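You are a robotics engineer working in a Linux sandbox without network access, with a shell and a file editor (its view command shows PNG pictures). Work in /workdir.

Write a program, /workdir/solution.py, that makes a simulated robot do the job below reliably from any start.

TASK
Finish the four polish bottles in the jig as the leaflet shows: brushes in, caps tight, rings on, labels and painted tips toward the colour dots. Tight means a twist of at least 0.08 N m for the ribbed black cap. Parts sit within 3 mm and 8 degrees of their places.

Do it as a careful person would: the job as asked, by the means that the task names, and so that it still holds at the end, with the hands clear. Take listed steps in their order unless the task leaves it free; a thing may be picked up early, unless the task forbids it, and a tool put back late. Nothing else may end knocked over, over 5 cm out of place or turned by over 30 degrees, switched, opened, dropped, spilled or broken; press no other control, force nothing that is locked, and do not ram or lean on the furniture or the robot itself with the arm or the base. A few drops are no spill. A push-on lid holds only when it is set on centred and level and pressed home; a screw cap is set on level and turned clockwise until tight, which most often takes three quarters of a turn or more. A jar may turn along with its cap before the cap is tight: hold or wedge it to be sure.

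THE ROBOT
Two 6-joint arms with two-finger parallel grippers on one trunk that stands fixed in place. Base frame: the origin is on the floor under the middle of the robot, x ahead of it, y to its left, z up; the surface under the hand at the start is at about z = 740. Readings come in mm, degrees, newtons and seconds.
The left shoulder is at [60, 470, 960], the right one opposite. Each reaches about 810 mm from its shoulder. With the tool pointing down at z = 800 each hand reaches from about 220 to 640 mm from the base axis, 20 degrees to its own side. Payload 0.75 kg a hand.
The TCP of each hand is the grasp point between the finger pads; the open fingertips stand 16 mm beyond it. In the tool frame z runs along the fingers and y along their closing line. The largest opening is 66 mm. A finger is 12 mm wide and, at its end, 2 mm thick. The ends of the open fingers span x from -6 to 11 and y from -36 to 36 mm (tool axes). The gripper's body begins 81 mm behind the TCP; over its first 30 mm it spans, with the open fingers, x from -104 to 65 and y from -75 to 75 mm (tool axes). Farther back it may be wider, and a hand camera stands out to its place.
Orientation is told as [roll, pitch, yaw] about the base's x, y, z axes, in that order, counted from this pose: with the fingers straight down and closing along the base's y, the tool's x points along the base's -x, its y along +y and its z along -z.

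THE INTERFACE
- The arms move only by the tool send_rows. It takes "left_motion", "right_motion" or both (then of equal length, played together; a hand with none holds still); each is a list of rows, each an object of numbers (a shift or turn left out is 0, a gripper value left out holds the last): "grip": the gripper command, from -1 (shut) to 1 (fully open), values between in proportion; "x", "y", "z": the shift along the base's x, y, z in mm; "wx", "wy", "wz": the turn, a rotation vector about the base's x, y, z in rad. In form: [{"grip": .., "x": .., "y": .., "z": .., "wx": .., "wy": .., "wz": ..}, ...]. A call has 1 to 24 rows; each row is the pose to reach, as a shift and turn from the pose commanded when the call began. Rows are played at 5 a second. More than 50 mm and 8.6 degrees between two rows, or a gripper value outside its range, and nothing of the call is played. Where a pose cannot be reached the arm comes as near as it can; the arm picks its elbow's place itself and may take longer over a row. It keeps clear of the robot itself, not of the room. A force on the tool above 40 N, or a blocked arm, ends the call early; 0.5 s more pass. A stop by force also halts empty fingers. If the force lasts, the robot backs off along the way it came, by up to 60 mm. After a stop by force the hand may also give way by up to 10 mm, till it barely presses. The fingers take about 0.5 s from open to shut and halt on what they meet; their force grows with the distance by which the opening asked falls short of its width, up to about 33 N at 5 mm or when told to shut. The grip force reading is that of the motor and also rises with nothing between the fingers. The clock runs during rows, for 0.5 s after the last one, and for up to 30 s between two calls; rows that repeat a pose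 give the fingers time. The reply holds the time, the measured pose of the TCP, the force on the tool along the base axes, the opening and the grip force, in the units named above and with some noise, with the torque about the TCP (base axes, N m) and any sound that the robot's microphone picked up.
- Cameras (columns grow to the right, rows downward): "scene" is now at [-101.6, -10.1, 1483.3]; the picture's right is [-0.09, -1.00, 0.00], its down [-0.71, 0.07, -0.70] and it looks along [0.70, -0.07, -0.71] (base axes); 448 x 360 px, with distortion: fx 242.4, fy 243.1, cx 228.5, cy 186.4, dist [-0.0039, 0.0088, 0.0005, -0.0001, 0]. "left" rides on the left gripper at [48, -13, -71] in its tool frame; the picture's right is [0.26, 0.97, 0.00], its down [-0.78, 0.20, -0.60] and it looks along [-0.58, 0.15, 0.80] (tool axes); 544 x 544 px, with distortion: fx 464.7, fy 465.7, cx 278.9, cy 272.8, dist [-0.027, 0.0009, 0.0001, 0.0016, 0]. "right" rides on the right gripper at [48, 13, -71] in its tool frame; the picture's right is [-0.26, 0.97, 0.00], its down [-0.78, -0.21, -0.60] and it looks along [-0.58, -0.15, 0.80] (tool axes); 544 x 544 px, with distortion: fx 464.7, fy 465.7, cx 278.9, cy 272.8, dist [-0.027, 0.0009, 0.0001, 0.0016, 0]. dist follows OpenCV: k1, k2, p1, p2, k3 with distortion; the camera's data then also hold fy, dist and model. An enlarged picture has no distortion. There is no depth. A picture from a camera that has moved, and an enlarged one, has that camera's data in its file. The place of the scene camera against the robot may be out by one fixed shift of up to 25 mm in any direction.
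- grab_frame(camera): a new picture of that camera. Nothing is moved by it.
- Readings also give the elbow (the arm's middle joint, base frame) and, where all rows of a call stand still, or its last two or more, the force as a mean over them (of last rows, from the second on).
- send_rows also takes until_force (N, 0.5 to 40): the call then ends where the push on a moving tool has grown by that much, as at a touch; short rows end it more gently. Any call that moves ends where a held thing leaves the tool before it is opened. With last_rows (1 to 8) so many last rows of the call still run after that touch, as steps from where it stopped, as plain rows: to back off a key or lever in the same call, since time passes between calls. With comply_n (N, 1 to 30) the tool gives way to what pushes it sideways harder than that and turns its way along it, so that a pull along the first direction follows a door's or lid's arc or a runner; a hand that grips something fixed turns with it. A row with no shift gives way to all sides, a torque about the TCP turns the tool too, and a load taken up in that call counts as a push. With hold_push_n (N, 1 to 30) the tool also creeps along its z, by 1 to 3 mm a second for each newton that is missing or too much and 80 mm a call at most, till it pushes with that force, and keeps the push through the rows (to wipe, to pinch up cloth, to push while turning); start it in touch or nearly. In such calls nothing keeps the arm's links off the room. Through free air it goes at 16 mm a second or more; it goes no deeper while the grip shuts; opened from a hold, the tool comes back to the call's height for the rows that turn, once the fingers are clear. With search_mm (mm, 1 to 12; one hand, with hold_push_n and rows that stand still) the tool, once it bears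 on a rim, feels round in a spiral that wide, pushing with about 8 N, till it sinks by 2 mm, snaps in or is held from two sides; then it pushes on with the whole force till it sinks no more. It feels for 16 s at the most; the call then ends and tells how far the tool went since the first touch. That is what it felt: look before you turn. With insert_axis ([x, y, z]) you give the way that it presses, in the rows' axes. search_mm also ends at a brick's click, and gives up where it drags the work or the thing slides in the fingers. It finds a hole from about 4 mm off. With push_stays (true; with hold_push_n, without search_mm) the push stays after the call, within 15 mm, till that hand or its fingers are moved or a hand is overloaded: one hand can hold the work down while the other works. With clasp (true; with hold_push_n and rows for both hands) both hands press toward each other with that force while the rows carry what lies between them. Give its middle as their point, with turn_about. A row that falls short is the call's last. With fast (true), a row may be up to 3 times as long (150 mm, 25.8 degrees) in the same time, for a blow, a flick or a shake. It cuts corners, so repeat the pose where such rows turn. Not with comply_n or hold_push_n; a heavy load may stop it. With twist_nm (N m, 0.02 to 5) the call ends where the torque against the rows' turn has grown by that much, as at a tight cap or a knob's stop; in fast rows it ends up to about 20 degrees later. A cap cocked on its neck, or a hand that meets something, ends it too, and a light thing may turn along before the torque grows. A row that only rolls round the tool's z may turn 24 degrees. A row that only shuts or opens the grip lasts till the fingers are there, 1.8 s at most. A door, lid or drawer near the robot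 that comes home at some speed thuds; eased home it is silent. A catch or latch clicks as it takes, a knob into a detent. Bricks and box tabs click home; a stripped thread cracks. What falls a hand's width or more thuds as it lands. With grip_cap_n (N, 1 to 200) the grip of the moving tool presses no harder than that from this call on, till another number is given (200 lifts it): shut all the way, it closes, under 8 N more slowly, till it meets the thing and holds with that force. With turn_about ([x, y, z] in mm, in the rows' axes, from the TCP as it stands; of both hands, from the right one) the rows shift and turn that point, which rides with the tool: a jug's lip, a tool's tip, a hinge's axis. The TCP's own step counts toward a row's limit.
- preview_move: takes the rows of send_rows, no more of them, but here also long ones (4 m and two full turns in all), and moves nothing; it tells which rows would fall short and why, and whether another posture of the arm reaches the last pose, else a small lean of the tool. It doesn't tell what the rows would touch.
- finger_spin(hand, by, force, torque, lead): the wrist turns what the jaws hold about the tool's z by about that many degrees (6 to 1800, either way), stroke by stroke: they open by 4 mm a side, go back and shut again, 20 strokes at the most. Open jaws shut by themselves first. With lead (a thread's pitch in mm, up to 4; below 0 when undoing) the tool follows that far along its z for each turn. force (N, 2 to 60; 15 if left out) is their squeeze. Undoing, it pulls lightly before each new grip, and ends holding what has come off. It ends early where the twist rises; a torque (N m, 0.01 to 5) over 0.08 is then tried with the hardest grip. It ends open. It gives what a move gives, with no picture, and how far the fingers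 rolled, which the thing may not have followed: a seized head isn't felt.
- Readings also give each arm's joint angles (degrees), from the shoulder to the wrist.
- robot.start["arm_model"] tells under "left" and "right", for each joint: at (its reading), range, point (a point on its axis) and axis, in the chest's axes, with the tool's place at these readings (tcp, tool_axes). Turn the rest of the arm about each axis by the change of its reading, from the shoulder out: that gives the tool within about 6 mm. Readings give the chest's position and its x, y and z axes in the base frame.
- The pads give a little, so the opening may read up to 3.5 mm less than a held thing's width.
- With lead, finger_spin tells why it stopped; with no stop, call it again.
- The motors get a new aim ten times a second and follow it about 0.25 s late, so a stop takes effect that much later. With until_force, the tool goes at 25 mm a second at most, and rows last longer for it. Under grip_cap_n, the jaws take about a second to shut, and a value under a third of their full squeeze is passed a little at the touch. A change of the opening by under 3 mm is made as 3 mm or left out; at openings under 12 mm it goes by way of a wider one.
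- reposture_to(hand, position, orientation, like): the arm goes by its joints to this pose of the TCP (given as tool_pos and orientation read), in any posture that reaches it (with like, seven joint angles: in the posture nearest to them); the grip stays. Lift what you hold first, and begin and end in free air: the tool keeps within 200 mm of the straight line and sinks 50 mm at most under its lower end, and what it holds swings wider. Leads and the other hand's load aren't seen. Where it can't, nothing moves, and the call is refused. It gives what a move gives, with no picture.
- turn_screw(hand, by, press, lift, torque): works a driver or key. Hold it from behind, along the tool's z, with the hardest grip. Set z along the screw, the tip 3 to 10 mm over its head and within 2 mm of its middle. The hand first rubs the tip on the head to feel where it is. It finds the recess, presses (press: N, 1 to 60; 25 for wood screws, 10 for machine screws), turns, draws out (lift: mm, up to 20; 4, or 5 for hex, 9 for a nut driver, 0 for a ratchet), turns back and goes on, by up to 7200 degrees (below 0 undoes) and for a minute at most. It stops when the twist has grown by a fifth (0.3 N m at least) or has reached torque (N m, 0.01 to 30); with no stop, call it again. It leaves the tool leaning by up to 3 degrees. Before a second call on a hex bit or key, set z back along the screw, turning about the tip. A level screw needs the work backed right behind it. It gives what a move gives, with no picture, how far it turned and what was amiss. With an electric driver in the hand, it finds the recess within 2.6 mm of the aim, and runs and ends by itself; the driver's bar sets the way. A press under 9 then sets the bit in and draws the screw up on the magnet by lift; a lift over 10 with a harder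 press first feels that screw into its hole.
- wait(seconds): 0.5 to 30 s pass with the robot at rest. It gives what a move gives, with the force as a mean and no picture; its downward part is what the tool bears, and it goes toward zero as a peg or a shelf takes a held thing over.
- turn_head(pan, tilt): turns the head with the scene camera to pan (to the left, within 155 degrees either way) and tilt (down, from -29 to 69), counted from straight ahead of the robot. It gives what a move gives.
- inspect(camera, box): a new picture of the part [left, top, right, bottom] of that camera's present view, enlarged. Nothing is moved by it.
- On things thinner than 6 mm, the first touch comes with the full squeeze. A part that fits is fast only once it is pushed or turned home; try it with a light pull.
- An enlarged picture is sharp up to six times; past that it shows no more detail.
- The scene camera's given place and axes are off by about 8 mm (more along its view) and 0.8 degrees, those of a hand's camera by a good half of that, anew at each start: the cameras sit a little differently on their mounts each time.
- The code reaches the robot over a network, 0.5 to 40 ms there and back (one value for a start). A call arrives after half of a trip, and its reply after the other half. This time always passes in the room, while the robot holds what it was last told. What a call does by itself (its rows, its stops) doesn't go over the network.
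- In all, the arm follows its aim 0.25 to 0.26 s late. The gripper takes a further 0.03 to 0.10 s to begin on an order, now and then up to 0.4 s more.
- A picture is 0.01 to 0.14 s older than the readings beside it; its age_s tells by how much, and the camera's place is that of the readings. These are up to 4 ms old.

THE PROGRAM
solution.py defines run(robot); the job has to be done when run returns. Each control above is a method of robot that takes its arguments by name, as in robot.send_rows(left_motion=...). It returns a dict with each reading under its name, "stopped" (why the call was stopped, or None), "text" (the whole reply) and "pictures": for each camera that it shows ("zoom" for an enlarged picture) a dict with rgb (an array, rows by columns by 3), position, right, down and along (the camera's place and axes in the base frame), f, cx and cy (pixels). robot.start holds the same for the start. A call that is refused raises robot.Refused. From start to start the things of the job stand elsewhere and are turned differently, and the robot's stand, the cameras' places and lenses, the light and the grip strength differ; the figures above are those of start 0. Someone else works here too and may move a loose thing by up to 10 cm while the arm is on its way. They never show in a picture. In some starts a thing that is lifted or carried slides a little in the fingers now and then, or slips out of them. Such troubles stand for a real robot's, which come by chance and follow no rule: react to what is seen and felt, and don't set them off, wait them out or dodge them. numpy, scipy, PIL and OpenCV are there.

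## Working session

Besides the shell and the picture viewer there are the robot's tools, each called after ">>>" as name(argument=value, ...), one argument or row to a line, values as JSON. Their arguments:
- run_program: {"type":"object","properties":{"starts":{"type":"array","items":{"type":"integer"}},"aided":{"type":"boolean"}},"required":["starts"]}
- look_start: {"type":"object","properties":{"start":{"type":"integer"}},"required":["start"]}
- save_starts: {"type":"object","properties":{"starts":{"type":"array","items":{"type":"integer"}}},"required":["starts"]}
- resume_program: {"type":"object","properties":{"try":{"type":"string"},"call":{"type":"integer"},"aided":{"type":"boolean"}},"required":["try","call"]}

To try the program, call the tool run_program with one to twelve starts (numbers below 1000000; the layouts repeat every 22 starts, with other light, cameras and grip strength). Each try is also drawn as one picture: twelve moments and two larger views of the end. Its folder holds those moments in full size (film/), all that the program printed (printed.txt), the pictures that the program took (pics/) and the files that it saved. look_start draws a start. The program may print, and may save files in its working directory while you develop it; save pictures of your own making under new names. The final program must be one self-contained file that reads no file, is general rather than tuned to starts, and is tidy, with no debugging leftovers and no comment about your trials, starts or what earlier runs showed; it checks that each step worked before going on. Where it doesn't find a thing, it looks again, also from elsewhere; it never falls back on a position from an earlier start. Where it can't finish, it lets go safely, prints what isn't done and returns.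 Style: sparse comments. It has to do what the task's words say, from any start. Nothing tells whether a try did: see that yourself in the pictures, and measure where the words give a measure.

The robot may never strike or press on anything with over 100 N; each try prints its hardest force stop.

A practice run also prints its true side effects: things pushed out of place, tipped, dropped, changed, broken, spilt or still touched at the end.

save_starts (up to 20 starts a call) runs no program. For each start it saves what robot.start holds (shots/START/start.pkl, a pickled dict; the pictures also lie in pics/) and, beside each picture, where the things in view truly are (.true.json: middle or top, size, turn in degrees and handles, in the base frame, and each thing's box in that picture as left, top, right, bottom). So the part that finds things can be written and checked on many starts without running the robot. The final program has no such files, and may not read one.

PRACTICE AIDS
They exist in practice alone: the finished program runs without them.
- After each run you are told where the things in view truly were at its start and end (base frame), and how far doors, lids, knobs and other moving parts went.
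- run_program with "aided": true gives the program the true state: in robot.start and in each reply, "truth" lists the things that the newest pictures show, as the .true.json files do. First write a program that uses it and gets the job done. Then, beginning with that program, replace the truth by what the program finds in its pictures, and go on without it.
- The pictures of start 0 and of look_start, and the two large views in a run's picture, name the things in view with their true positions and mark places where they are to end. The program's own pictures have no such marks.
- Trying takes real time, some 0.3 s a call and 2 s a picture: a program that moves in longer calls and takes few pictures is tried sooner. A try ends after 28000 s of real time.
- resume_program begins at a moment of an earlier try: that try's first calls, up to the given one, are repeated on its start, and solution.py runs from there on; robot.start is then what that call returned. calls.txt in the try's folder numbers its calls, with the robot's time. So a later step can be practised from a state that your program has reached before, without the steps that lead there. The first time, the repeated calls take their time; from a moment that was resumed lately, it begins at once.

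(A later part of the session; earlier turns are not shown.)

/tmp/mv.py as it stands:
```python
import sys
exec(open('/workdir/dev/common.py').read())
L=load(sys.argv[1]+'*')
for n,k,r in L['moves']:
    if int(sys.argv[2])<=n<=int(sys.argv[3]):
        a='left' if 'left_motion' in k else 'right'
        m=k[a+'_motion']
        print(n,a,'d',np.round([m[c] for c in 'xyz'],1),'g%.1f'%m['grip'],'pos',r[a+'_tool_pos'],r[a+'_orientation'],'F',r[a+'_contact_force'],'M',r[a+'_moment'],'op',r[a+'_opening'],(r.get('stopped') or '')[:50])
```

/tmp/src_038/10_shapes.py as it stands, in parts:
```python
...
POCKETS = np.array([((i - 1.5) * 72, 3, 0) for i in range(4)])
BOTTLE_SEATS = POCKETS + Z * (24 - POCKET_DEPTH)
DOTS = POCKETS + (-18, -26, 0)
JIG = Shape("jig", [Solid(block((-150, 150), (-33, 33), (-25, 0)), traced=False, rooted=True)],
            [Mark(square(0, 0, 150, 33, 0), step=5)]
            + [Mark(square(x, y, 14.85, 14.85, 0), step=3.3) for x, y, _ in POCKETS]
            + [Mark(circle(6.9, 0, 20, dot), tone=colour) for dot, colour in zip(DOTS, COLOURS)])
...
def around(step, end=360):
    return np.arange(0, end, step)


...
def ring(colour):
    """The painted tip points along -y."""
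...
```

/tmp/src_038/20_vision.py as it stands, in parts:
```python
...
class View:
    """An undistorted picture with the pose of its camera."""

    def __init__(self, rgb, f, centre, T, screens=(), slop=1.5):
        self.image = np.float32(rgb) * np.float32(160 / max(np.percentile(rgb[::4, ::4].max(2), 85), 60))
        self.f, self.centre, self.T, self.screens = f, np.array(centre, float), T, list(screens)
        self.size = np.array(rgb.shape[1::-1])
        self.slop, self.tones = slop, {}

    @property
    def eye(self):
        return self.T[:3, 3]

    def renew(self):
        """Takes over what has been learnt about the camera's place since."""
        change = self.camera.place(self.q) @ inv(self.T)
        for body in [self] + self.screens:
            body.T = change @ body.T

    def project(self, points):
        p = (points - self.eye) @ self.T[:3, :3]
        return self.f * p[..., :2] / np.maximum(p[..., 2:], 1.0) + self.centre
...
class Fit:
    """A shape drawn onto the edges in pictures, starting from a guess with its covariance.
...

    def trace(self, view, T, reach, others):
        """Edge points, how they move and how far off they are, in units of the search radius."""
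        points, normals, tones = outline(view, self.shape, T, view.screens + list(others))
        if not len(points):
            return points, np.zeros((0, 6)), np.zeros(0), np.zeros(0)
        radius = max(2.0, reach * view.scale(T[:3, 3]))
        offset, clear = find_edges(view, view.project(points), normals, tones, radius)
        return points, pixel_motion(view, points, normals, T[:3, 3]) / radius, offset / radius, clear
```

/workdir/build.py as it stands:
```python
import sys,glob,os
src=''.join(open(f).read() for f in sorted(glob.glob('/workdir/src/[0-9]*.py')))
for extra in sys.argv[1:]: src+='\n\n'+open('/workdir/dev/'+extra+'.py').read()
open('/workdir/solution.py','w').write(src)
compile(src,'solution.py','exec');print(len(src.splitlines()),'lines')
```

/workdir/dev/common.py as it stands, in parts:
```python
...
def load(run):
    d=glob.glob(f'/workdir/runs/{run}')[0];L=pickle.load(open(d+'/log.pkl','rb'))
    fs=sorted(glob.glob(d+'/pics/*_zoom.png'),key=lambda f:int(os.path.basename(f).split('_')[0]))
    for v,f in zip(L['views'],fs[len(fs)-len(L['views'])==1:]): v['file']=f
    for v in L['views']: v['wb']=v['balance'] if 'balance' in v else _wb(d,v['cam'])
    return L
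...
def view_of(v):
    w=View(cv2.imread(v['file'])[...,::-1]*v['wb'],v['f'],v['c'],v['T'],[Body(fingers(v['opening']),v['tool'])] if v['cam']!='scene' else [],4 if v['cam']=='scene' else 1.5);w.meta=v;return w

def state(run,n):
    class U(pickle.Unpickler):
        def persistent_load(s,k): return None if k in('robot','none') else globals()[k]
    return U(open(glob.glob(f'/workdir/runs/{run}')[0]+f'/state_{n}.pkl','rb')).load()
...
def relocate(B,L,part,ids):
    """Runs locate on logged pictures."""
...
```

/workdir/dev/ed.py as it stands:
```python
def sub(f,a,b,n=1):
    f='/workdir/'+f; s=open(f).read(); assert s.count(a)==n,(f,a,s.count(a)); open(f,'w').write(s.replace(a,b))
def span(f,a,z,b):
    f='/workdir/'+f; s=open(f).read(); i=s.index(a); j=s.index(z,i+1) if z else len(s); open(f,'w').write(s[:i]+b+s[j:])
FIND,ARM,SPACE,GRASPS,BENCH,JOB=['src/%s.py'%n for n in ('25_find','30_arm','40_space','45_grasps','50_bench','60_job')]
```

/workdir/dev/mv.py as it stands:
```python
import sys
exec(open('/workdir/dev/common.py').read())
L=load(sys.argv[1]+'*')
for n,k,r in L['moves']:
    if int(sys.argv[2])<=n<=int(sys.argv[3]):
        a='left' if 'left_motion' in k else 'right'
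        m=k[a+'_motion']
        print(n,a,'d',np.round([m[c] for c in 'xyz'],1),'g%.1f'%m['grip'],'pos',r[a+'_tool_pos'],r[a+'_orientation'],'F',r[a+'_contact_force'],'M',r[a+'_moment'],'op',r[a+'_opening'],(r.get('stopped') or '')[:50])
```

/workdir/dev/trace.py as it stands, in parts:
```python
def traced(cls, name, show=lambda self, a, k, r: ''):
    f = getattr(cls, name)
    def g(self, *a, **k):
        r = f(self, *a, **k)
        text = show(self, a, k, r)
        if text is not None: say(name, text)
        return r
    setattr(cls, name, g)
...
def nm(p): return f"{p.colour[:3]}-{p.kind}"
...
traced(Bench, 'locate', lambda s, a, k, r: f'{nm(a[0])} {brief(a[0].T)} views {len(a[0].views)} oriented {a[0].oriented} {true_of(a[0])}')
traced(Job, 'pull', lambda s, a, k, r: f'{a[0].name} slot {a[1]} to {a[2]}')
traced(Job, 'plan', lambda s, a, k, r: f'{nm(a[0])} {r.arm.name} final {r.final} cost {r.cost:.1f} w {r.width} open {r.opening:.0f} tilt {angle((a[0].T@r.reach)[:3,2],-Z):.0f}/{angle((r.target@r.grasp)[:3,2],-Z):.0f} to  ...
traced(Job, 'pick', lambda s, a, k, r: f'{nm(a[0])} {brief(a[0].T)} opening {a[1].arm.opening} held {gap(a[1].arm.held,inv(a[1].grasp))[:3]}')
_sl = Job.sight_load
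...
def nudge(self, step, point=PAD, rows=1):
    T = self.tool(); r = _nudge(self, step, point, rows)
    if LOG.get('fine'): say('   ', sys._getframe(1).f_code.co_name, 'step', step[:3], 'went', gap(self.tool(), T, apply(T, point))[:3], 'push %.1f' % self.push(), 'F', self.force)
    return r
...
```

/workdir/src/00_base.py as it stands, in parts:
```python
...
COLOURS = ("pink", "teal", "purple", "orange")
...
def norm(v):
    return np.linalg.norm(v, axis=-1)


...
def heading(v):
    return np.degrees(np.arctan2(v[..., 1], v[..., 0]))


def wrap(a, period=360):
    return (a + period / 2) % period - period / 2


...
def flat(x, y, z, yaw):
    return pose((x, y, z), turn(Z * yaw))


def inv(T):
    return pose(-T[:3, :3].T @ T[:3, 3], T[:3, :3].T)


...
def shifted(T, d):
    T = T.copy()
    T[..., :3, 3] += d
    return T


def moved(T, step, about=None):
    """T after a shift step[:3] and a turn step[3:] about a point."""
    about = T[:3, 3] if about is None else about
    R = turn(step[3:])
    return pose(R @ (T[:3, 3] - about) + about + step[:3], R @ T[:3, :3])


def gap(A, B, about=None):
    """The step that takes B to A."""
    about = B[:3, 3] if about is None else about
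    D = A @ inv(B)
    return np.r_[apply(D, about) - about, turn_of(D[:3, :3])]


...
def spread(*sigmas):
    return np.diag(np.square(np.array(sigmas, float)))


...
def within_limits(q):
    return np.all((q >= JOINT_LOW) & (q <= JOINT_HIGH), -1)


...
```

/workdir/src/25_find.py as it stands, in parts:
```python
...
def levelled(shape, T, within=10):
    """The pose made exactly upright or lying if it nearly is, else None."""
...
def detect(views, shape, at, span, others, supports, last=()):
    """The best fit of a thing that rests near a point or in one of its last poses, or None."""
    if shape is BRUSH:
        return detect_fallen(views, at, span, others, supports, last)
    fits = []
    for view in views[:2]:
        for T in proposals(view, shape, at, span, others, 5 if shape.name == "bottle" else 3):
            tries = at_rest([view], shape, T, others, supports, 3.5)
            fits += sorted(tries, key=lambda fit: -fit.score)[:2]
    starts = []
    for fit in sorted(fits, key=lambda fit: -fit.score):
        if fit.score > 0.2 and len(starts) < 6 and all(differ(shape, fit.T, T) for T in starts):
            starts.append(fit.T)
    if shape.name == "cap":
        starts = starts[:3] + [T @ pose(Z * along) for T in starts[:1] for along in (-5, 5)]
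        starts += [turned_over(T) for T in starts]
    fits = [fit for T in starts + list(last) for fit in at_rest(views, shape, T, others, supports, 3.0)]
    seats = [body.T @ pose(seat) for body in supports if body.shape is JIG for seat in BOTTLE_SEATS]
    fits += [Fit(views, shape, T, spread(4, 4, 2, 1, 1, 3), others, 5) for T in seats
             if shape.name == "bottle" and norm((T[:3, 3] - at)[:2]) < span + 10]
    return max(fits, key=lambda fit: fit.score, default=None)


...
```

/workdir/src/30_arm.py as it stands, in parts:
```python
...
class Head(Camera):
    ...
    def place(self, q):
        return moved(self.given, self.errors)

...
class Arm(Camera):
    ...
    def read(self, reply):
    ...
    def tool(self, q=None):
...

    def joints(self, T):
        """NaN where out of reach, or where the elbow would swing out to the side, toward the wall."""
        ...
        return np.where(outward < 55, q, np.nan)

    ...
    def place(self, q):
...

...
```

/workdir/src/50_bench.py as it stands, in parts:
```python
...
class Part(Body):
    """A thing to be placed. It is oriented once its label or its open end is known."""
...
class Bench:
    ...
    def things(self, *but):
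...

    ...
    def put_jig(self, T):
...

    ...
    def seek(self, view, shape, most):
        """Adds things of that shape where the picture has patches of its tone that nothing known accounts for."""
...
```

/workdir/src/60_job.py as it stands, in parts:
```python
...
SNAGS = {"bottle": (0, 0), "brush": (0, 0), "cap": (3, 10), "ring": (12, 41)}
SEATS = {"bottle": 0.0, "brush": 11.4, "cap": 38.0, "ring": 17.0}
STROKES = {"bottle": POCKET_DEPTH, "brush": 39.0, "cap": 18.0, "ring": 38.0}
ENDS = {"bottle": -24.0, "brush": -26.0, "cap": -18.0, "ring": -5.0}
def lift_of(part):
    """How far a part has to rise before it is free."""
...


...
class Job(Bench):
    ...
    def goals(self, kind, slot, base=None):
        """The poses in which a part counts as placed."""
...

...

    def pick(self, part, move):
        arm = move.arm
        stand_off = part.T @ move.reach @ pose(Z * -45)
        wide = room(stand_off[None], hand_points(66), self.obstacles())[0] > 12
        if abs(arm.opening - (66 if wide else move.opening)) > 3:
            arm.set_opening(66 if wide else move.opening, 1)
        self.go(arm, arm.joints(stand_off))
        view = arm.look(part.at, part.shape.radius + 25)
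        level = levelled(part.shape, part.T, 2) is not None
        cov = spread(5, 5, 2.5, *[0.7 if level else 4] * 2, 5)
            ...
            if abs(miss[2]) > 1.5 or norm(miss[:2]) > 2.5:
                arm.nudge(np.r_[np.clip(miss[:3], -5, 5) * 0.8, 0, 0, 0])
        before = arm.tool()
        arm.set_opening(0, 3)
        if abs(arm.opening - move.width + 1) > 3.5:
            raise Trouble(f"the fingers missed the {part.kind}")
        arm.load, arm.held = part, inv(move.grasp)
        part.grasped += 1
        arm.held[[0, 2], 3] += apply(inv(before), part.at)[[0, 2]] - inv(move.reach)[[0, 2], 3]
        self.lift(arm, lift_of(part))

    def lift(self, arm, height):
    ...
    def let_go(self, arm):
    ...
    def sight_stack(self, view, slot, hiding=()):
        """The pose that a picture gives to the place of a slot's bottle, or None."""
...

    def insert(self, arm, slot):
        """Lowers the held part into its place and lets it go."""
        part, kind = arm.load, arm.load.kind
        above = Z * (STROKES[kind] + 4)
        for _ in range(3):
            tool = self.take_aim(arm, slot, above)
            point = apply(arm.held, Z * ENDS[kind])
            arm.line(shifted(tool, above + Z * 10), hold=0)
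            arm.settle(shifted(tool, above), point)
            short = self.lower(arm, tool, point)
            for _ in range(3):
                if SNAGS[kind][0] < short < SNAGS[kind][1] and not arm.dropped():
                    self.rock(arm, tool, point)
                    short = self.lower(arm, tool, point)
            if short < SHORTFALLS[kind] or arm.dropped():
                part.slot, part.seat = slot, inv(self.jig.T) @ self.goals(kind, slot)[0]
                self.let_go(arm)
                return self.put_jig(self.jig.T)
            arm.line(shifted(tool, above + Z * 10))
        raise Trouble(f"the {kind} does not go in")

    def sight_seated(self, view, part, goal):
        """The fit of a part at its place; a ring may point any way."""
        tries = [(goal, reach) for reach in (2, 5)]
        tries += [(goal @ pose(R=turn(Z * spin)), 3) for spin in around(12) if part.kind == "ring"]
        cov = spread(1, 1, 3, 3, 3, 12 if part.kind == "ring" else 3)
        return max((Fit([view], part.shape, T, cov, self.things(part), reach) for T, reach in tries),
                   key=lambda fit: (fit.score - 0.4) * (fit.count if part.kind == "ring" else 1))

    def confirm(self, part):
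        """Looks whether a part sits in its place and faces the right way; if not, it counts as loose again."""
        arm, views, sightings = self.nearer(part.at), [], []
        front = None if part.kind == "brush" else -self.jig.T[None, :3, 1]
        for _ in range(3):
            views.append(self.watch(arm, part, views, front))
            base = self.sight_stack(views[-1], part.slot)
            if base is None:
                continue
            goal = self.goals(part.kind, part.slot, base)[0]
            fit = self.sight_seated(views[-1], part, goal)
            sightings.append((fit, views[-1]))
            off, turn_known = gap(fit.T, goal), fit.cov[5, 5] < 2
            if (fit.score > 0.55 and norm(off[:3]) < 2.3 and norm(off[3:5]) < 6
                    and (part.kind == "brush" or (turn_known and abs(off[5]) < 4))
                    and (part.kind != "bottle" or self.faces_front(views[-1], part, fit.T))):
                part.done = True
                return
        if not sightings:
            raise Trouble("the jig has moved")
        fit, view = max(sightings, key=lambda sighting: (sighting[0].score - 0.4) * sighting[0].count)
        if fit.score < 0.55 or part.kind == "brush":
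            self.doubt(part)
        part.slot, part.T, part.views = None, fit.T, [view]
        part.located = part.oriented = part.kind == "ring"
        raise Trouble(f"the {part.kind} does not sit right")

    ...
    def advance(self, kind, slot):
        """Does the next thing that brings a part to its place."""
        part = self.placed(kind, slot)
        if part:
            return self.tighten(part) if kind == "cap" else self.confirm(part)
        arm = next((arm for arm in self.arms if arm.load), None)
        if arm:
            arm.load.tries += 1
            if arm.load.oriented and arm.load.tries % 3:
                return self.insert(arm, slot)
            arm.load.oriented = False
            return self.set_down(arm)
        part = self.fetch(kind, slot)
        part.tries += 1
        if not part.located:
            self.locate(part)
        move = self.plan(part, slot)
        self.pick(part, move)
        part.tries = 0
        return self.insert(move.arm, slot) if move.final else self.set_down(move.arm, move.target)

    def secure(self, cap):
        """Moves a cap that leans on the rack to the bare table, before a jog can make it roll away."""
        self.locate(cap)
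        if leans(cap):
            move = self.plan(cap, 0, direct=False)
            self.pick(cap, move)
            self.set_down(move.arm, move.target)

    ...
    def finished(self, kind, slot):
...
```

```bash
cd /workdir && cat > /tmp/e.py <<'E'
exec(open('/workdir/dev/ed.py').read())
sub(JOB,'''    def pick(self, part, move):
        arm = move.arm''','''    def grasp(self, part, move):
        arm = move.arm''')
sub(JOB,'''- inv(move.reach)[[0, 2], 3]
        self.lift(arm, lift_of(part))
''','''- inv(move.reach)[[0, 2], 3]
''')
sub(JOB,'''                part.slot, part.seat = slot, inv(self.jig.T) @ self.goals(kind, slot)[0]
                self.let_go(arm)
                return self.put_jig(self.jig.T)
''','''                return self.leave(arm, slot)
''')
sub(JOB,'''    def insert(self, arm, slot):''','''    def leave(self, arm, slot):
        """Lets go of a part that is in its place."""
        arm.load.slot, arm.load.seat = slot, inv(self.jig.T) @ self.goals(arm.load.kind, slot)[0]
        self.let_go(arm)
        self.put_jig(self.jig.T)

    def twirl(self, arm, slot):
        """Turns a ring on its bottle till its tip points the right way."""
        for _ in range(2):
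            by = wrap(heading(self.jig.T[:3, 0]) - heading((arm.tool() @ arm.held)[:3, 0]))
            arm.nudge(np.r_[0, 0, 0, Z * by], arm.held[:3, 3], int(abs(by) / 5) + 1)
        self.leave(arm, slot)

    def insert(self, arm, slot):''')
sub(JOB,'''        self.pick(part, move)
        part.tries = 0
''','''        self.grasp(part, move)
        part.tries = 0
        if kind == "ring" and move.final and norm(part.at - move.target[:3, 3]) < 6:
            return self.twirl(move.arm, slot)
        self.lift(move.arm, lift_of(part))
''')
sub(JOB,'''            self.pick(cap, move)
''','''            self.grasp(cap, move)
            self.lift(move.arm, lift_of(cap))
''')
sub(JOB,'''key=lambda fit: (fit.score - 0.4) * (fit.count if part.kind == "ring" else 1))''','''key=lambda fit: fit.evidence if part.kind == "ring" else fit.score)''')
sub(JOB,'''(sighting[0].score - 0.4) * sighting[0].count)''','''sighting[0].evidence)''')
sub('src/20_vision.py','''    def trace(self, view, T, reach, others):''','''    @property
    def evidence(self):
        return (self.score - 0.4) * self.count

    def trace(self, view, T, reach, others):''')
sub('dev/trace.py',"traced(Job, 'pick', lambda s, a, k, r: f'{nm(a[0])}","traced(Job, 'twirl')\ntraced(Job, 'sight_seated', lambda s, a, k, r: None if r.score > .55 and norm(gap(r.T, a[2])[:3]) < 2.3 and abs(gap(r.T, a[2])[5]) < 4 and r.cov[5, 5] < 2 or a[1].kind == 'brush' else f'{r.score:.2f} n{r.count} {np.round(gap(r.T, a[2]), 1)} {r.cov[5, 5]:.1f}')\ntraced(Job, 'grasp', lambda s, a, k, r: f'{nm(a[0])}")
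sub('dev/trace.py',"traced(Job, 'pull',","traced(Bench, 'sight_fingers', lambda s, a, k, r: f'{a[0].name} {a[0].sighted} {a[0].errors[9:]}')\ntraced(Job, 'pull',")
sub('sm',"'] pick'","'] grasp'")
sub('sm',"TROUBLE|text","TROUBLE|twirl|stopped|text")
E
python3 /tmp/e.py; cat > /tmp/c.py <<'E'
exec(open('/workdir/dev/common.py').read())
import re
# ring absent: views after tightening
for d in sorted(glob.glob('/workdir/runs/038_*')):
    run=os.path.basename(d);L=load(run);out=[]
    ev=[(int(m[1]),int(m[2]),int(m[3])) for m in re.finditer(r"\[(\d+) \d+s v(\d+)\] == advance \['cap', (\d)",open(d+'/log.txt').read())]
    for n,vi,slot in ev:
        B=state(run,n)
        if not B.finished('cap',slot): continue
        p=Part(ring(COLOURS[slot]),np.eye(4))
        v=view_of(L['views'][vi-1]);B.sight_jig=lambda view,hiding=():max((Fit([view],JIG,B.jig.T,spread(6,6,4,1,1,2),B.things(B.jig),r) for r in (2.5,6)),key=lambda f:f.score)
        base=B.sight_stack(v,slot);goal=B.goals('ring',slot,base)[0];f=B.sight_seated(v,p,goal)
        out.append('%.2f n%d %.0f'%(f.score,f.count,gap(f.T,goal)[5]))
    print(run,' | '.join(out))
E
python3 /tmp/c.py; python3 build.py log trace; echo "038_start10 1288" > dev/resume.txt; ls runs/038_start10/state_12*
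```

```text
038_start10 0.00 n0 11 | 0.00 n0 11 | 0.00 n0 72 | 0.00 n0 96
038_start16 0.00 n0 113 | 0.00 n0 96 | 0.00 n0 47 | 0.00 n0 0
038_start17 0.00 n0 0 | 0.00 n0 0 | 0.00 n0 60 | 0.00 n0 72
038_start19 0.00 n0 48 | 0.00 n0 40 | 0.00 n0 72 | 0.00 n0 30
038_start20 0.00 n0 72 | 0.00 n0 48 | 0.00 n0 4
038_start21 0.00 n0 0 | 0.00 n0 0 | 0.00 n0 60 | 0.00 n0 60
2513 lines
runs/038_start10/state_1200.pkl
runs/038_start10/state_1245.pkl
runs/038_start10/state_1248.pkl
runs/038_start10/state_1281.pkl
runs/038_start10/state_1288.pkl
runs/038_start10/state_1293.pkl
```

```bash
cd /workdir && cat > dev/askew.py <<'E'
_ta = Job.take_aim if isinstance(Job, type) else None
def take_aim(self, arm, slot, above):
    T = _ta(self, arm, slot, above)
    if arm.load.kind == 'ring' and arm.load.grasped < 3 and not getattr(arm.load, 'twirled', 0):
        U = moved(T, np.r_[0, 0, 0, 0, 0, (15, -30, 55, -8)[slot]], (T @ arm.held)[:3, 3])
        if within_limits(arm.joints(U)) and within_limits(arm.joints(shifted(U, Z * 55))): return U
    return T
Job.take_aim = take_aim
E
python3 build.py log trace askew
```

```text
2523 lines
```

>>> run_program(
  starts=[20,8,13,10],
  aided=true,
)

```text
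start 20: the program ran to its end; ended at 2102 s after 1364 calls; force stops 0; side effects: none; picture: runs/040_start20/film.png
truly, at the start (base frame, mm): capping jig middle [544.0, 99.0, 752.0], turned -39.0 degrees; square pink bottle middle [669.0, 300.0, 772.0], turned -144.0 degrees; pink swatch ring middle [539.0, 378.0, 753.0], turned -101.0 degrees; square teal bottle middle [477.0, 272.0, 772.0], turned -90.0 degrees; teal swatch ring middle [656.0, 371.0, 753.0], turned 4.0 degrees; square purple bottle middle [731.0, 253.0, 765.0], turned 91.0 degrees; bottle brush middle [609.0, -209.0, 778.0], turned -90.0 degrees; purple swatch ring middle [478.0, 327.0, 753.0], turned 175.0 degrees; square orange bottle middle [543.0, 272.0, 772.0], turned -90.0 degrees; bottle brush middle [675.0, -209.0, 778.0], turned -90.0 degrees; orange swatch ring middle [608.0, 374.0, 753.0], turned -6.0 degrees; ribbed black cap middle [453.0, -243.0, 758.0], turned 22.0 degrees; ribbed black cap middle [561.0, -366.0, 750.0], turned 142.0 degrees; ribbed black cap middle [483.0, -179.0, 758.0], turned -67.0 degrees; ribbed black cap middle [526.0, -262.0, 758.0], turned 148.0 degrees; bottle board middle [576.0, 310.0, 744.0], turned -90.0 degrees
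truly, at the end (base frame, mm): capping jig middle [334.0, 27.0, 752.0], turned -62.0 degrees; square pink bottle middle [286.0, 124.0, 773.0], turned -62.0 degrees; pink swatch ring middle [276.0, 118.0, 790.0], turned -62.0 degrees; square teal bottle middle [319.0, 61.0, 773.0], turned -62.0 degrees; teal swatch ring middle [309.0, 56.0, 790.0], turned -61.0 degrees; square purple bottle middle [354.0, -3.0, 773.0], turned -62.0 degrees; purple swatch ring middle [343.0, -9.0, 790.0], turned -62.0 degrees; square orange bottle middle [388.0, -67.0, 773.0], turned -62.0 degrees; orange swatch ring middle [378.0, -73.0, 790.0], turned -62.0 degrees; ribbed black cap middle [286.0, 124.0, 803.0], turned -94.0 degrees; ribbed black cap middle [354.0, -3.0, 803.0], turned -58.0 degrees; ribbed black cap middle [388.0, -67.0, 803.0], turned -61.0 degrees; ribbed black cap middle [319.0, 61.0, 803.0], turned -30.0 degrees; black powder jar middle [446.0, -490.0, 761.0], turned -90.0 degrees; purple powder jar middle [446.0, -555.0, 761.0], turned -90.0 degrees; yellow powder jar middle [511.0, -490.0, 761.0], turned -90.0 degrees
All four bottles are finished.

start 8: the program ran to its end; ended at 2408 s after 1586 calls; force stops 0; side effects: none; picture: runs/040_start8/film.png
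truly, at the start (base frame, mm): capping jig middle [553.0, 94.0, 752.0], turned -6.0 degrees; square pink bottle middle [606.0, 269.0, 772.0], turned -88.0 degrees; pink swatch ring middle [536.0, 343.0, 753.0], turned -88.0 degrees; square teal bottle middle [474.0, 265.0, 772.0], turned -88.0 degrees; bottle brush middle [543.0, -209.0, 778.0], turned -90.0 degrees; teal swatch ring middle [649.0, 369.0, 753.0], turned 86.0 degrees; square purple bottle middle [713.0, 203.0, 754.0], turned 27.0 degrees; bottle brush middle [609.0, -209.0, 778.0], turned -90.0 degrees; purple swatch ring middle [470.0, 341.0, 753.0], turned -88.0 degrees; square orange bottle middle [527.0, 252.0, 772.0], turned 153.0 degrees; bottle brush middle [675.0, -209.0, 778.0], turned -90.0 degrees; orange swatch ring middle [603.0, 314.0, 753.0], turned -78.0 degrees; ribbed black cap middle [546.0, -245.0, 758.0], turned 117.0 degrees; ribbed black cap middle [419.0, -273.0, 750.0], turned -175.0 degrees; ribbed black cap middle [543.0, -305.0, 758.0], turned 148.0 degrees; ribbed black cap middle [461.0, -360.0, 750.0], turned 52.0 degrees
truly, at the end (base frame, mm): capping jig middle [354.0, 36.0, 752.0], turned -63.0 degrees; square pink bottle middle [307.0, 134.0, 773.0], turned -64.0 degrees; pink swatch ring middle [299.0, 128.0, 790.0], turned -63.0 degrees; square teal bottle middle [340.0, 70.0, 773.0], turned -61.0 degrees; teal swatch ring middle [331.0, 66.0, 790.0], turned -63.0 degrees; square purple bottle middle [373.0, 6.0, 773.0], turned -62.0 degrees; purple swatch ring middle [372.0, -5.0, 790.0], turned -3.0 degrees; square orange bottle middle [406.0, -59.0, 773.0], turned -63.0 degrees; orange swatch ring middle [397.0, -64.0, 790.0], turned -66.0 degrees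; ribbed black cap middle [406.0, -59.0, 803.0], turned -42.0 degrees; ribbed black cap middle [307.0, 134.0, 803.0], turned 90.0 degrees; ribbed black cap middle [373.0, 6.0, 803.0], turned -80.0 degrees; ribbed black cap middle [340.0, 70.0, 803.0], turned -149.0 degrees; black powder jar middle [446.0, -490.0, 761.0], turned -90.0 degrees; purple powder jar middle [446.0, -555.0, 761.0], turned -90.0 degrees; yellow powder jar middle [511.0, -490.0, 761.0], turned -90.0 degrees
Not done (the ring is not where it was seen): ring of the purple place.

start 13: the program ran to its end; ended at 2259 s after 1425 calls; force stops 0; side effects: none; picture: runs/040_start13/film.png
truly, at the start (base frame, mm): capping jig middle [524.0, 127.0, 752.0], turned -9.0 degrees; square pink bottle middle [584.0, 202.0, 754.0], turned 125.0 degrees; pink swatch ring middle [542.0, 348.0, 753.0], turned -90.0 degrees; square teal bottle middle [538.0, 288.0, 772.0], turned 167.0 degrees; bottle brush middle [543.0, -209.0, 778.0], turned -90.0 degrees; teal swatch ring middle [717.0, 377.0, 751.0], turned 170.0 degrees; square purple bottle middle [682.0, 202.0, 754.0], turned -84.0 degrees; bottle brush middle [609.0, -209.0, 778.0], turned -90.0 degrees; purple swatch ring middle [645.0, 363.0, 753.0], turned -40.0 degrees; square orange bottle middle [499.0, 219.0, 768.0], turned 140.0 degrees; bottle brush middle [675.0, -209.0, 778.0], turned -90.0 degrees; orange swatch ring middle [569.0, 396.0, 750.0], turned -89.0 degrees; ribbed black cap middle [477.0, -79.0, 750.0], turned 69.0 degrees; ribbed black cap middle [523.0, -243.0, 758.0], turned 173.0 degrees; ribbed black cap middle [509.0, -295.0, 758.0], turned 45.0 degrees; ribbed black cap middle [675.0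, -281.0, 766.0], turned -90.0 degrees
truly, at the end (base frame, mm): capping jig middle [330.0, 5.0, 752.0], turned 82.0 degrees; square pink bottle middle [312.0, -102.0, 773.0], turned 82.0 degrees; pink swatch ring middle [321.0, -103.0, 790.0], turned 82.0 degrees; square teal bottle middle [322.0, -31.0, 773.0], turned 82.0 degrees; teal swatch ring middle [332.0, -32.0, 790.0], turned 81.0 degrees; square purple bottle middle [332.0, 41.0, 773.0], turned 80.0 degrees; purple swatch ring middle [343.0, 39.0, 790.0], turned 81.0 degrees; square orange bottle middle [342.0, 112.0, 773.0], turned 82.0 degrees; orange swatch ring middle [353.0, 111.0, 790.0], turned 82.0 degrees; ribbed black cap middle [332.0, 41.0, 803.0], turned 137.0 degrees; ribbed black cap middle [322.0, -31.0, 803.0], turned -53.0 degrees; ribbed black cap middle [312.0, -102.0, 803.0], turned -39.0 degrees; ribbed black cap middle [342.0, 112.0, 803.0], turned -41.0 degrees; black powder jar middle [446.0, -490.0, 761.0], turned -90.0 degrees; purple powder jar middle [446.0, -555.0, 761.0], turned -90.0 degrees; yellow powder jar middle [511.0, -490.0, 761.0], turned -90.0 degrees
All four bottles are finished.

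start 10: the program ran to its end; ended at 2267 s after 1436 calls; force stops 0; side effects: none; picture: runs/040_start10/film.png
truly, at the start (base frame, mm): capping jig middle [537.0, -16.0, 752.0], turned 148.0 degrees; square pink bottle middle [639.0, 297.0, 772.0], turned -146.0 degrees; bottle brush middle [472.0, -207.0, 778.0], turned -89.0 degrees; pink swatch ring middle [515.0, 402.0, 747.0], turned -175.0 degrees; square teal bottle middle [454.0, 199.0, 754.0], turned -127.0 degrees; bottle brush middle [538.0, -206.0, 778.0], turned -89.0 degrees; teal swatch ring middle [716.0, 375.0, 751.0], turned 164.0 degrees; square purple bottle middle [704.0, 254.0, 772.0], turned -42.0 degrees; bottle brush middle [604.0, -205.0, 778.0], turned -89.0 degrees; purple swatch ring middle [542.0, 337.0, 753.0], turned 170.0 degrees; square orange bottle middle [477.0, 344.0, 772.0], turned -84.0 degrees; bottle brush middle [670.0, -204.0, 778.0], turned -89.0 degrees; orange swatch ring middle [534.0, 235.0, 754.0], turned 143.0 degrees; ribbed black cap middle [459.0, -288.0, 758.0], turned -102.0 degrees; ribbed black cap middle [539.0, -278.0, 766.0], turned -89.0 degrees; ribbed black cap middle [605.0, -277.0, 766.0], turned -89.0 degrees
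truly, at the end (base frame, mm): capping jig middle [363.0, 26.0, 752.0], turned 107.0 degrees; square pink bottle middle [392.0, -78.0, 773.0], turned 106.0 degrees; pink swatch ring middle [402.0, -75.0, 790.0], turned 108.0 degrees; square teal bottle middle [371.0, -9.0, 773.0], turned 109.0 degrees; teal swatch ring middle [381.0, -5.0, 790.0], turned 107.0 degrees; square purple bottle middle [349.0, 60.0, 773.0], turned 107.0 degrees; purple swatch ring middle [359.0, 63.0, 790.0], turned 107.0 degrees; square orange bottle middle [328.0, 128.0, 773.0], turned 108.0 degrees; orange swatch ring middle [339.0, 131.0, 790.0], turned 107.0 degrees; ribbed black cap middle [392.0, -78.0, 803.0], turned -66.0 degrees; ribbed black cap middle [371.0, -9.0, 803.0], turned -60.0 degrees; ribbed black cap middle [328.0, 128.0, 803.0], turned -118.0 degrees; ribbed black cap middle [349.0, 60.0, 803.0], turned -89.0 degrees; black powder jar middle [446.0, -490.0, 761.0], turned -90.0 degrees; purple powder jar middle [446.0, -555.0, 761.0], turned -90.0 degrees; yellow powder jar middle [511.0, -490.0, 761.0], turned -90.0 degrees
All four bottles are finished.
```

```bash
cd /workdir && N=22 ./sm 040 | grep -v "does not sit right" | cut -c1-140; grep -n "ring', 2" runs/040_start8/log.txt | head -3
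```

```text
## 040_start10 picks 23 pulls 3 rocks 4/13 twists 0.36/107 0.34/107 0.29/107 0.31/107  heights 38.7 31.4 38.3 30.9 36.5 32.1 38.9 32.1 
[944 1477s v97] TROUBLE advance ['cap', 3] the cap has moved
[955 1500s v102] TROUBLE advance ['cap', 3] the cap has moved
[1214 1889s v124] sight_load 0.74 n69 [ 2. 0. -0.7 1.9 21.1 -3. ] SLID 
[1373 2149s v150] twirl 
[1393 2184s v153] twirl 
[1436 2267s v160] END real 1153 cpu 77
## 040_start13 picks 25 pulls 4 rocks 3/7 twists 0.26/106 0.23/107 0.21/107 0.19/107  heights 37.8 31.3 37.7 30.9 36.5 31.6 36.9 32.4 
[846 1359s v106] sight_load 0.84 n61 [-3.6 -0.3 2.6 0.3 -3.3 0.4] SLID 
[1213 1895s v127] sight_load 0.75 n74 [-1.3 0.5 0. 0.3 6.7 -1.4] SLID 
[1362 2144s v153] twirl 
[1381 2175s v156] twirl 
[1425 2259s v164] END real 1172 cpu 83
## 040_start20 picks 23 pulls 2 rocks 2/13 twists 0.27/107 0.24/106 0.28/107 0.31/107  heights 37.8 32.0 37.7 31.9 37.9 30.8 38.5 31.7 
[1304 1996s v138] twirl 
[1320 2027s v140] twirl 
[1364 2102s v148] END real 1093 cpu 76
## 040_start8 picks 26 pulls 2 rocks 1/10 twists 0.29/107 0.38/107 0.27/106 0.27/107  heights 36.8 31.5 37.3 32.0 38.1 31.4 37.4 31.5 
[98 171s v33] sight_load 0.67 n112 [-0. 0.1 9.8 -0.1 0.1 0.1] SLID 
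[167 280s v43] stopped: stopped in row 5 (left hand): the held thing left the tool; the commanded pose is now the measured one
[167 280s v43] TROUBLE advance ['bottle', 2] the bottle has slipped out
[472 789s v90] TROUBLE advance ['cap', 0] the cap has moved
[1369 2067s v158] twirl 
[1384 2090s v160] twirl 
[1406 2128s v166] TROUBLE advance ['ring', 2] the fingers missed the ring
[1416 2146s v170] TROUBLE advance ['ring', 2] the ring is not where it was seen
[1469 2229s v186] TROUBLE advance ['ring', 2] the ring is not where it was seen
[1586 2408s v255] END real 1265 cpu 104
192:[1275 1912s v145] TROUBLE advance ['ring', 2] the ring does not sit right
193:[1275 1912s v145] == advance ['ring', 2] real 1008
233:[1406 2128s v166] TROUBLE advance ['ring', 2] the fingers missed the ring
```

```bash
cd /workdir && ./ln 040_start8 1255 1290 | cut -c1-150; ./ln 040_start8 1388 1420 | cut -c1-170;  python3 dev/mv.py 040_start8 1392 1406 | cut -c1-170; ./vw 040_start8 142-144,163-165,168,169 4 0.55
```

```text
[1256 1883s v142] rock False
[1257 1884s v142] lower short 29.0 miss [ -1.5 2.5 -29. 0.5 0.3 -0.3] F [2.1, -3.1, 10.8]
[1262 1889s v142] rock False
[1263 1890s v142] lower short 28.9 miss [ -1.6 2.4 -28.9 0.5 0.4 -0.2] F [5.0, -8.2, 9.7]
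[1269 1898s v143] sight_seated 0.88 n25 [ 0.5 0.3 -0.1 -0.6 -2. 55.6] 0.2
[1272 1905s v144] sight_seated 0.81 n44 [ 0.7 0.2 -0. -1.6 -2.2 54.5] 2.0
[1275 1912s v145] sight_seated 0.88 n25 [ 0.5 0.4 0. -0.5 -2. 55.6] 0.2
[1275 1912s v145] TROUBLE advance ['ring', 2] the ring does not sit right
[1278 1917s v147] find_jig (352.8,38.0,765.0) yaw -63 tilt 0.0 remote 12 [([354.0, 36.0, 752.0], -63.0, 0)]
[1282 1925s v149] locate ora-ring (612.0,317.8,754.1) yaw -78 tilt 0.2 views 2 oriented True [([602.0, 314.0, 753.0], -78.0, 0)]
[1282 1925s v149] plan ora-ring left final True cost 3.5 w 28.0 open 44 tilt 18/18 to (404.6,-56.8,790.0) yaw -63 tilt 0.0
[1389 2098s v162] sight_seated 0.83 n34 [-0.8 0.8 0.2 1.8 0.4 -8. ] 0.4
[1392 2104s v163] sight_seated 0.87 n23 [ 0.5 0.8 -0.2 -1.1 -1.8 -6.6] 0.2
[1392 2104s v163] TROUBLE advance ['ring', 1] the ring does not sit right
[1396 2111s v165] find_jig (352.7,38.0,765.0) yaw -63 tilt 0.0 remote 12 [([354.0, 36.0, 752.0], -63.0, 0)]
[1396 2111s v165] plan pur-ring left final True cost 0.5 w 28.0 open 44 tilt 3/0 to (371.8,7.4,790.0) yaw -63 tilt 0.0
[1406 2128s v166] TROUBLE advance ['ring', 2] the fingers missed the ring
[1411 2136s v168] find_jig (352.8,38.0,765.0) yaw -63 tilt 0.0 remote 12 [([354.0, 36.0, 752.0], -63.0, 0)]
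[1416 2146s v170] TROUBLE advance ['ring', 2] the ring is not where it was seen
[1420 2155s v172] find_jig (352.7,38.0,765.0) yaw -63 tilt 0.0 remote 12 [([354.0, 36.0, 752.0], -63.0, 0)]
[1420 2155s v172] plan ora-ring right final True cost 0.2 w 28.0 open 44 tilt 0/0 to (404.6,-56.8,790.0) yaw -63 tilt 0.0
1393 left d [ 1.6 -4.6 69.7] g1.0 pos [288.0, 85.4, 896.1] [14.5, -18.7, -39.7] F [-0.1, 0.6, -5.2] M [-0.08, -0.05, 0.04] op 65.8 
1394 left d [ 12.6 370.1  19.6] g1.0 pos [302.0, 447.2, 931.0] [-0.4, -0.7, -6.5] F [7.0, -1.6, 0.3] M [0.06, -0.12, 0.07] op 65.8 
1397 left d [  69.2 -450.4  -77. ] g1.0 pos [371.3, 3.7, 846.5] [2.5, -0.4, -94.8] F [-8.2, 13.1, -0.1] M [-0.07, -0.09, 0.11] op 65.8 
1399 left d [-0.  0. -0.] g0.3 pos [371.1, 3.8, 846.5] [2.5, -0.4, -94.8] F [-8.4, 13.1, -0.5] M [-0.08, -0.01, 0.09] op 43.8 
1400 left d [ -1.3   0.9 -17.3] g0.3 pos [372.2, 2.2, 833.8] [2.8, -0.8, -94.7] F [1.5, -0.4, 2.5] M [0.07, 0.07, -0.09] op 43.8 
1401 left d [ 4.   3.1 -6.3] g0.3 pos [370.4, 1.8, 828.3] [2.6, -0.8, -95.0] F [1.5, -2.5, 2.6] M [0.03, 0.1, 0.05] op 43.8 
1402 left d [ 0.8  0.4 -0.4] g0.3 pos [370.5, 3.3, 825.8] [2.4, -0.2, -95.1] F [-3.8, 5.5, 1.1] M [-0.12, -0.03, 0.11] op 43.8 
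1403 left d [ 0.8 -0.6  1.1] g0.3 pos [371.1, 2.6, 826.4] [2.4, -0.4, -94.7] F [-2.9, 2.9, 1.6] M [-0.06, 0.06, 0.07] op 43.8 
1404 left d [  2.1  -0.5 -24.8] g0.3 pos [374.1, 1.2, 804.0] [3.1, -0.9, -95.3] F [0.0, -2.5, 3.1] M [0.07, 0.13, 0.1] op 43.8 
1405 left d [-1.   1.  -1.9] g0.3 pos [373.4, 2.7, 800.8] [3.0, -0.8, -95.3] F [1.1, -3.8, 2.7] M [0.06, 0.11, 0.06] op 43.8 
1406 left d [-0. -0.  0.] g-1.0 pos [372.3, 2.7, 800.3] [2.8, -0.7, -95.3] F [-1.7, 1.3, 1.9] M [-0.04, 0.0, 0.09] op 32.8 
```

View /workdir/m1.png

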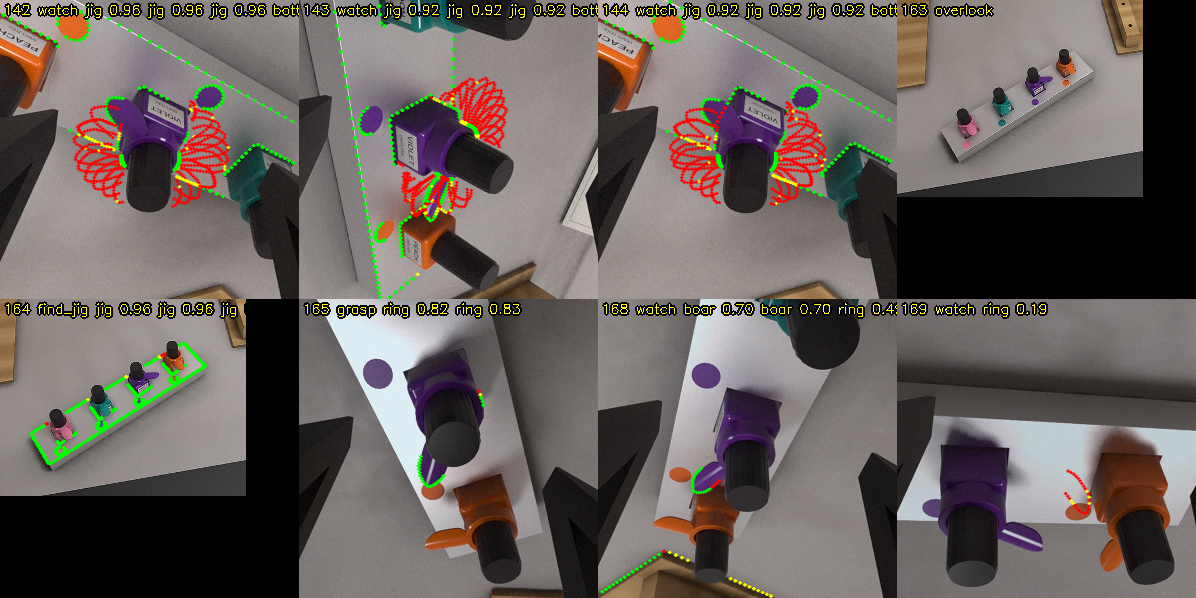

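```bash
cd /workdir && cat > /tmp/e.py <<'E'
exec(open('/workdir/dev/ed.py').read())
sub(FIND,'''    fits += [Fit(views, shape, T, spread(4, 4, 2, 1, 1, 3), others, 5) for T in seats
             if shape.name == "bottle" and norm((T[:3, 3] - at)[:2]) < span + 10]
''','''    for seat in seats:
        away = norm((seat[:3, 3] - at)[:2]) - span
        if shape.name == "bottle" and away < 10:
            fits.append(Fit(views, shape, seat, spread(4, 4, 2, 1, 1, 3), others, 5))
        if shape.name == "ring" and away < 40:
            fits.append(max((Fit(views, shape, seat @ flat(0, 0, SEATS["ring"], spin), spread(3, 3, 3, 3, 3, 12), others)
                             for spin in around(12)), key=lambda fit: fit.evidence))
''')
sub(JOB,'''SEATS = {"bottle": 0.0, "brush": 11.4, "cap": 38.0, "ring": 17.0}
''','')
sub('src/10_shapes.py','''DOTS = POCKETS''','''SEATS = {"bottle": 0.0, "brush": 11.4, "cap": 38.0, "ring": 17.0}
DOTS = POCKETS''')
sub(JOB,'''        self.grasp(part, move)
        part.tries = 0
        if kind == "ring" and move.final and norm(part.at - move.target[:3, 3]) < 6:
            return self.twirl(move.arm, slot)
''','''        seated = kind == "ring" and move.final and norm(part.at - move.target[:3, 3]) < 8
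        if seated:
            move.reach, move.grasp = shifted(move.reach, Z * 2.5), shifted(move.grasp, Z * 2.5)
        self.grasp(part, move)
        part.tries = 0
        if seated:
            return self.twirl(move.arm, slot)
''')
E
python3 /tmp/e.py; cat > /tmp/c.py <<'E'
exec(open('/workdir/dev/common.py').read())
L=load('040_start8');B=state('040_start8',1411)
p=next(p for p in B.parts if p.colour=='purple' and p.kind=='ring')
B.sight_boards=lambda v:None
relocate(B,L,p,[168,169]);print(heading(p.T[:3,0]))
B=state('040_start8',1420)
for i in range(172,260):
    if i<len(L['views']) and L['views'][i]['tag'] in('overlook',) and i<200:
        v=view_of(L['views'][i]);B.disproved=[];t=time.time();f=B.seek(v,ring('purple'),1)
        if f: print(i,f[0].at,heading(f[0].T[:3,0]),'%.1f'%(time.time()-t));B.parts.remove(f[0])
E
python3 /tmp/c.py; ./ln 040_start8 1355 1392 | cut -c1-150
```

```text
   detect 0.9 [0.95]
   detect 0.87 [0.95 0.84]
purple ring [371.7    7.72 790.33] tilt 2 True
-2.038301523115589
176 [371.28   7.61 789.94] -1.7048599158834044 0.9
183 [371.35   7.34 789.94] -2.1877530562591136 0.9
186 [371.35   7.57 789.94] -2.113793805169508 0.9
194 [371.35   7.45 789.94] -2.6692332448666134 0.9
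197 [371.59   7.4  789.86] -3.0702036258487535 0.9
[1355 2045s v157] find_jig (352.8,38.0,765.0) yaw -63 tilt 0.0 remote 12 [([354.0, 36.0, 752.0], -63.0, 0)]
[1355 2045s v157] plan pin-ring left final True cost 0.6 w 28.0 open 44 tilt 4/0 to (306.2,135.5,790.0) yaw -63 tilt 0.0
[1364 2060s v158] grasp pin-ring (307.1,135.7,791.0) yaw -48 tilt 4.7 opening 27.3 held [-0.8 0. 0.59]
[1369 2067s v158] twirl 
[1372 2073s v159] confirm OK pin-ring 0 [([299.0, 128.0, 790.0], -63.0, 0)] jig [([354.0, 36.0, 752.0], -63.0, 0)]
[1372 2073s v159] plan tea-ring left final True cost 0.5 w 28.0 open 44 tilt 2/0 to (339.1,71.8,790.0) yaw -63 tilt 0.0
[1379 2083s v160] grasp tea-ring (340.1,72.6,789.6) yaw -94 tilt 2.8 opening 26.7 held [ 0.48 0. -0.03]
[1384 2090s v160] twirl 
[1387 2093s v161] sight_seated 0.00 n0 [-0. -0. 0. 0. 0. 0.] 144.0
[1389 2098s v162] sight_seated 0.83 n34 [-0.8 0.8 0.2 1.8 0.4 -8. ] 0.4
[1392 2104s v163] sight_seated 0.87 n23 [ 0.5 0.8 -0.2 -1.1 -1.8 -6.6] 0.2
[1392 2104s v163] TROUBLE advance ['ring', 1] the ring does not sit right
```

```bash
cd /workdir && cat > /tmp/e.py <<'E'
exec(open('/workdir/dev/ed.py').read())
sub(JOB,'''        part.slot, part.T, part.views = None, fit.T, [view]
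''','''        level = levelled(part.shape, fit.T)
        part.slot, part.T, part.views = None, fit.T if level is None else level, [view]
''')
E
python3 /tmp/e.py; python3 build.py log trace
cat > dev/ok.py <<'E'
#!/usr/bin/env python3
# ok.py NNN : checks the last logged truth of each run
import sys,glob,pickle,os,re
import numpy as np
for d in sorted(glob.glob(f'/workdir/runs/{sys.argv[1]}_*')):
    print(os.path.basename(d), sorted(os.listdir(d))[:0], open(d+'/printed.txt').read().strip()[-150:])
E
ls runs/040_start8 | grep -v state_
```

```text
2522 lines
calls.txt
film
film.png
log.pkl
log.txt
pics
printed.txt
solution.py
```

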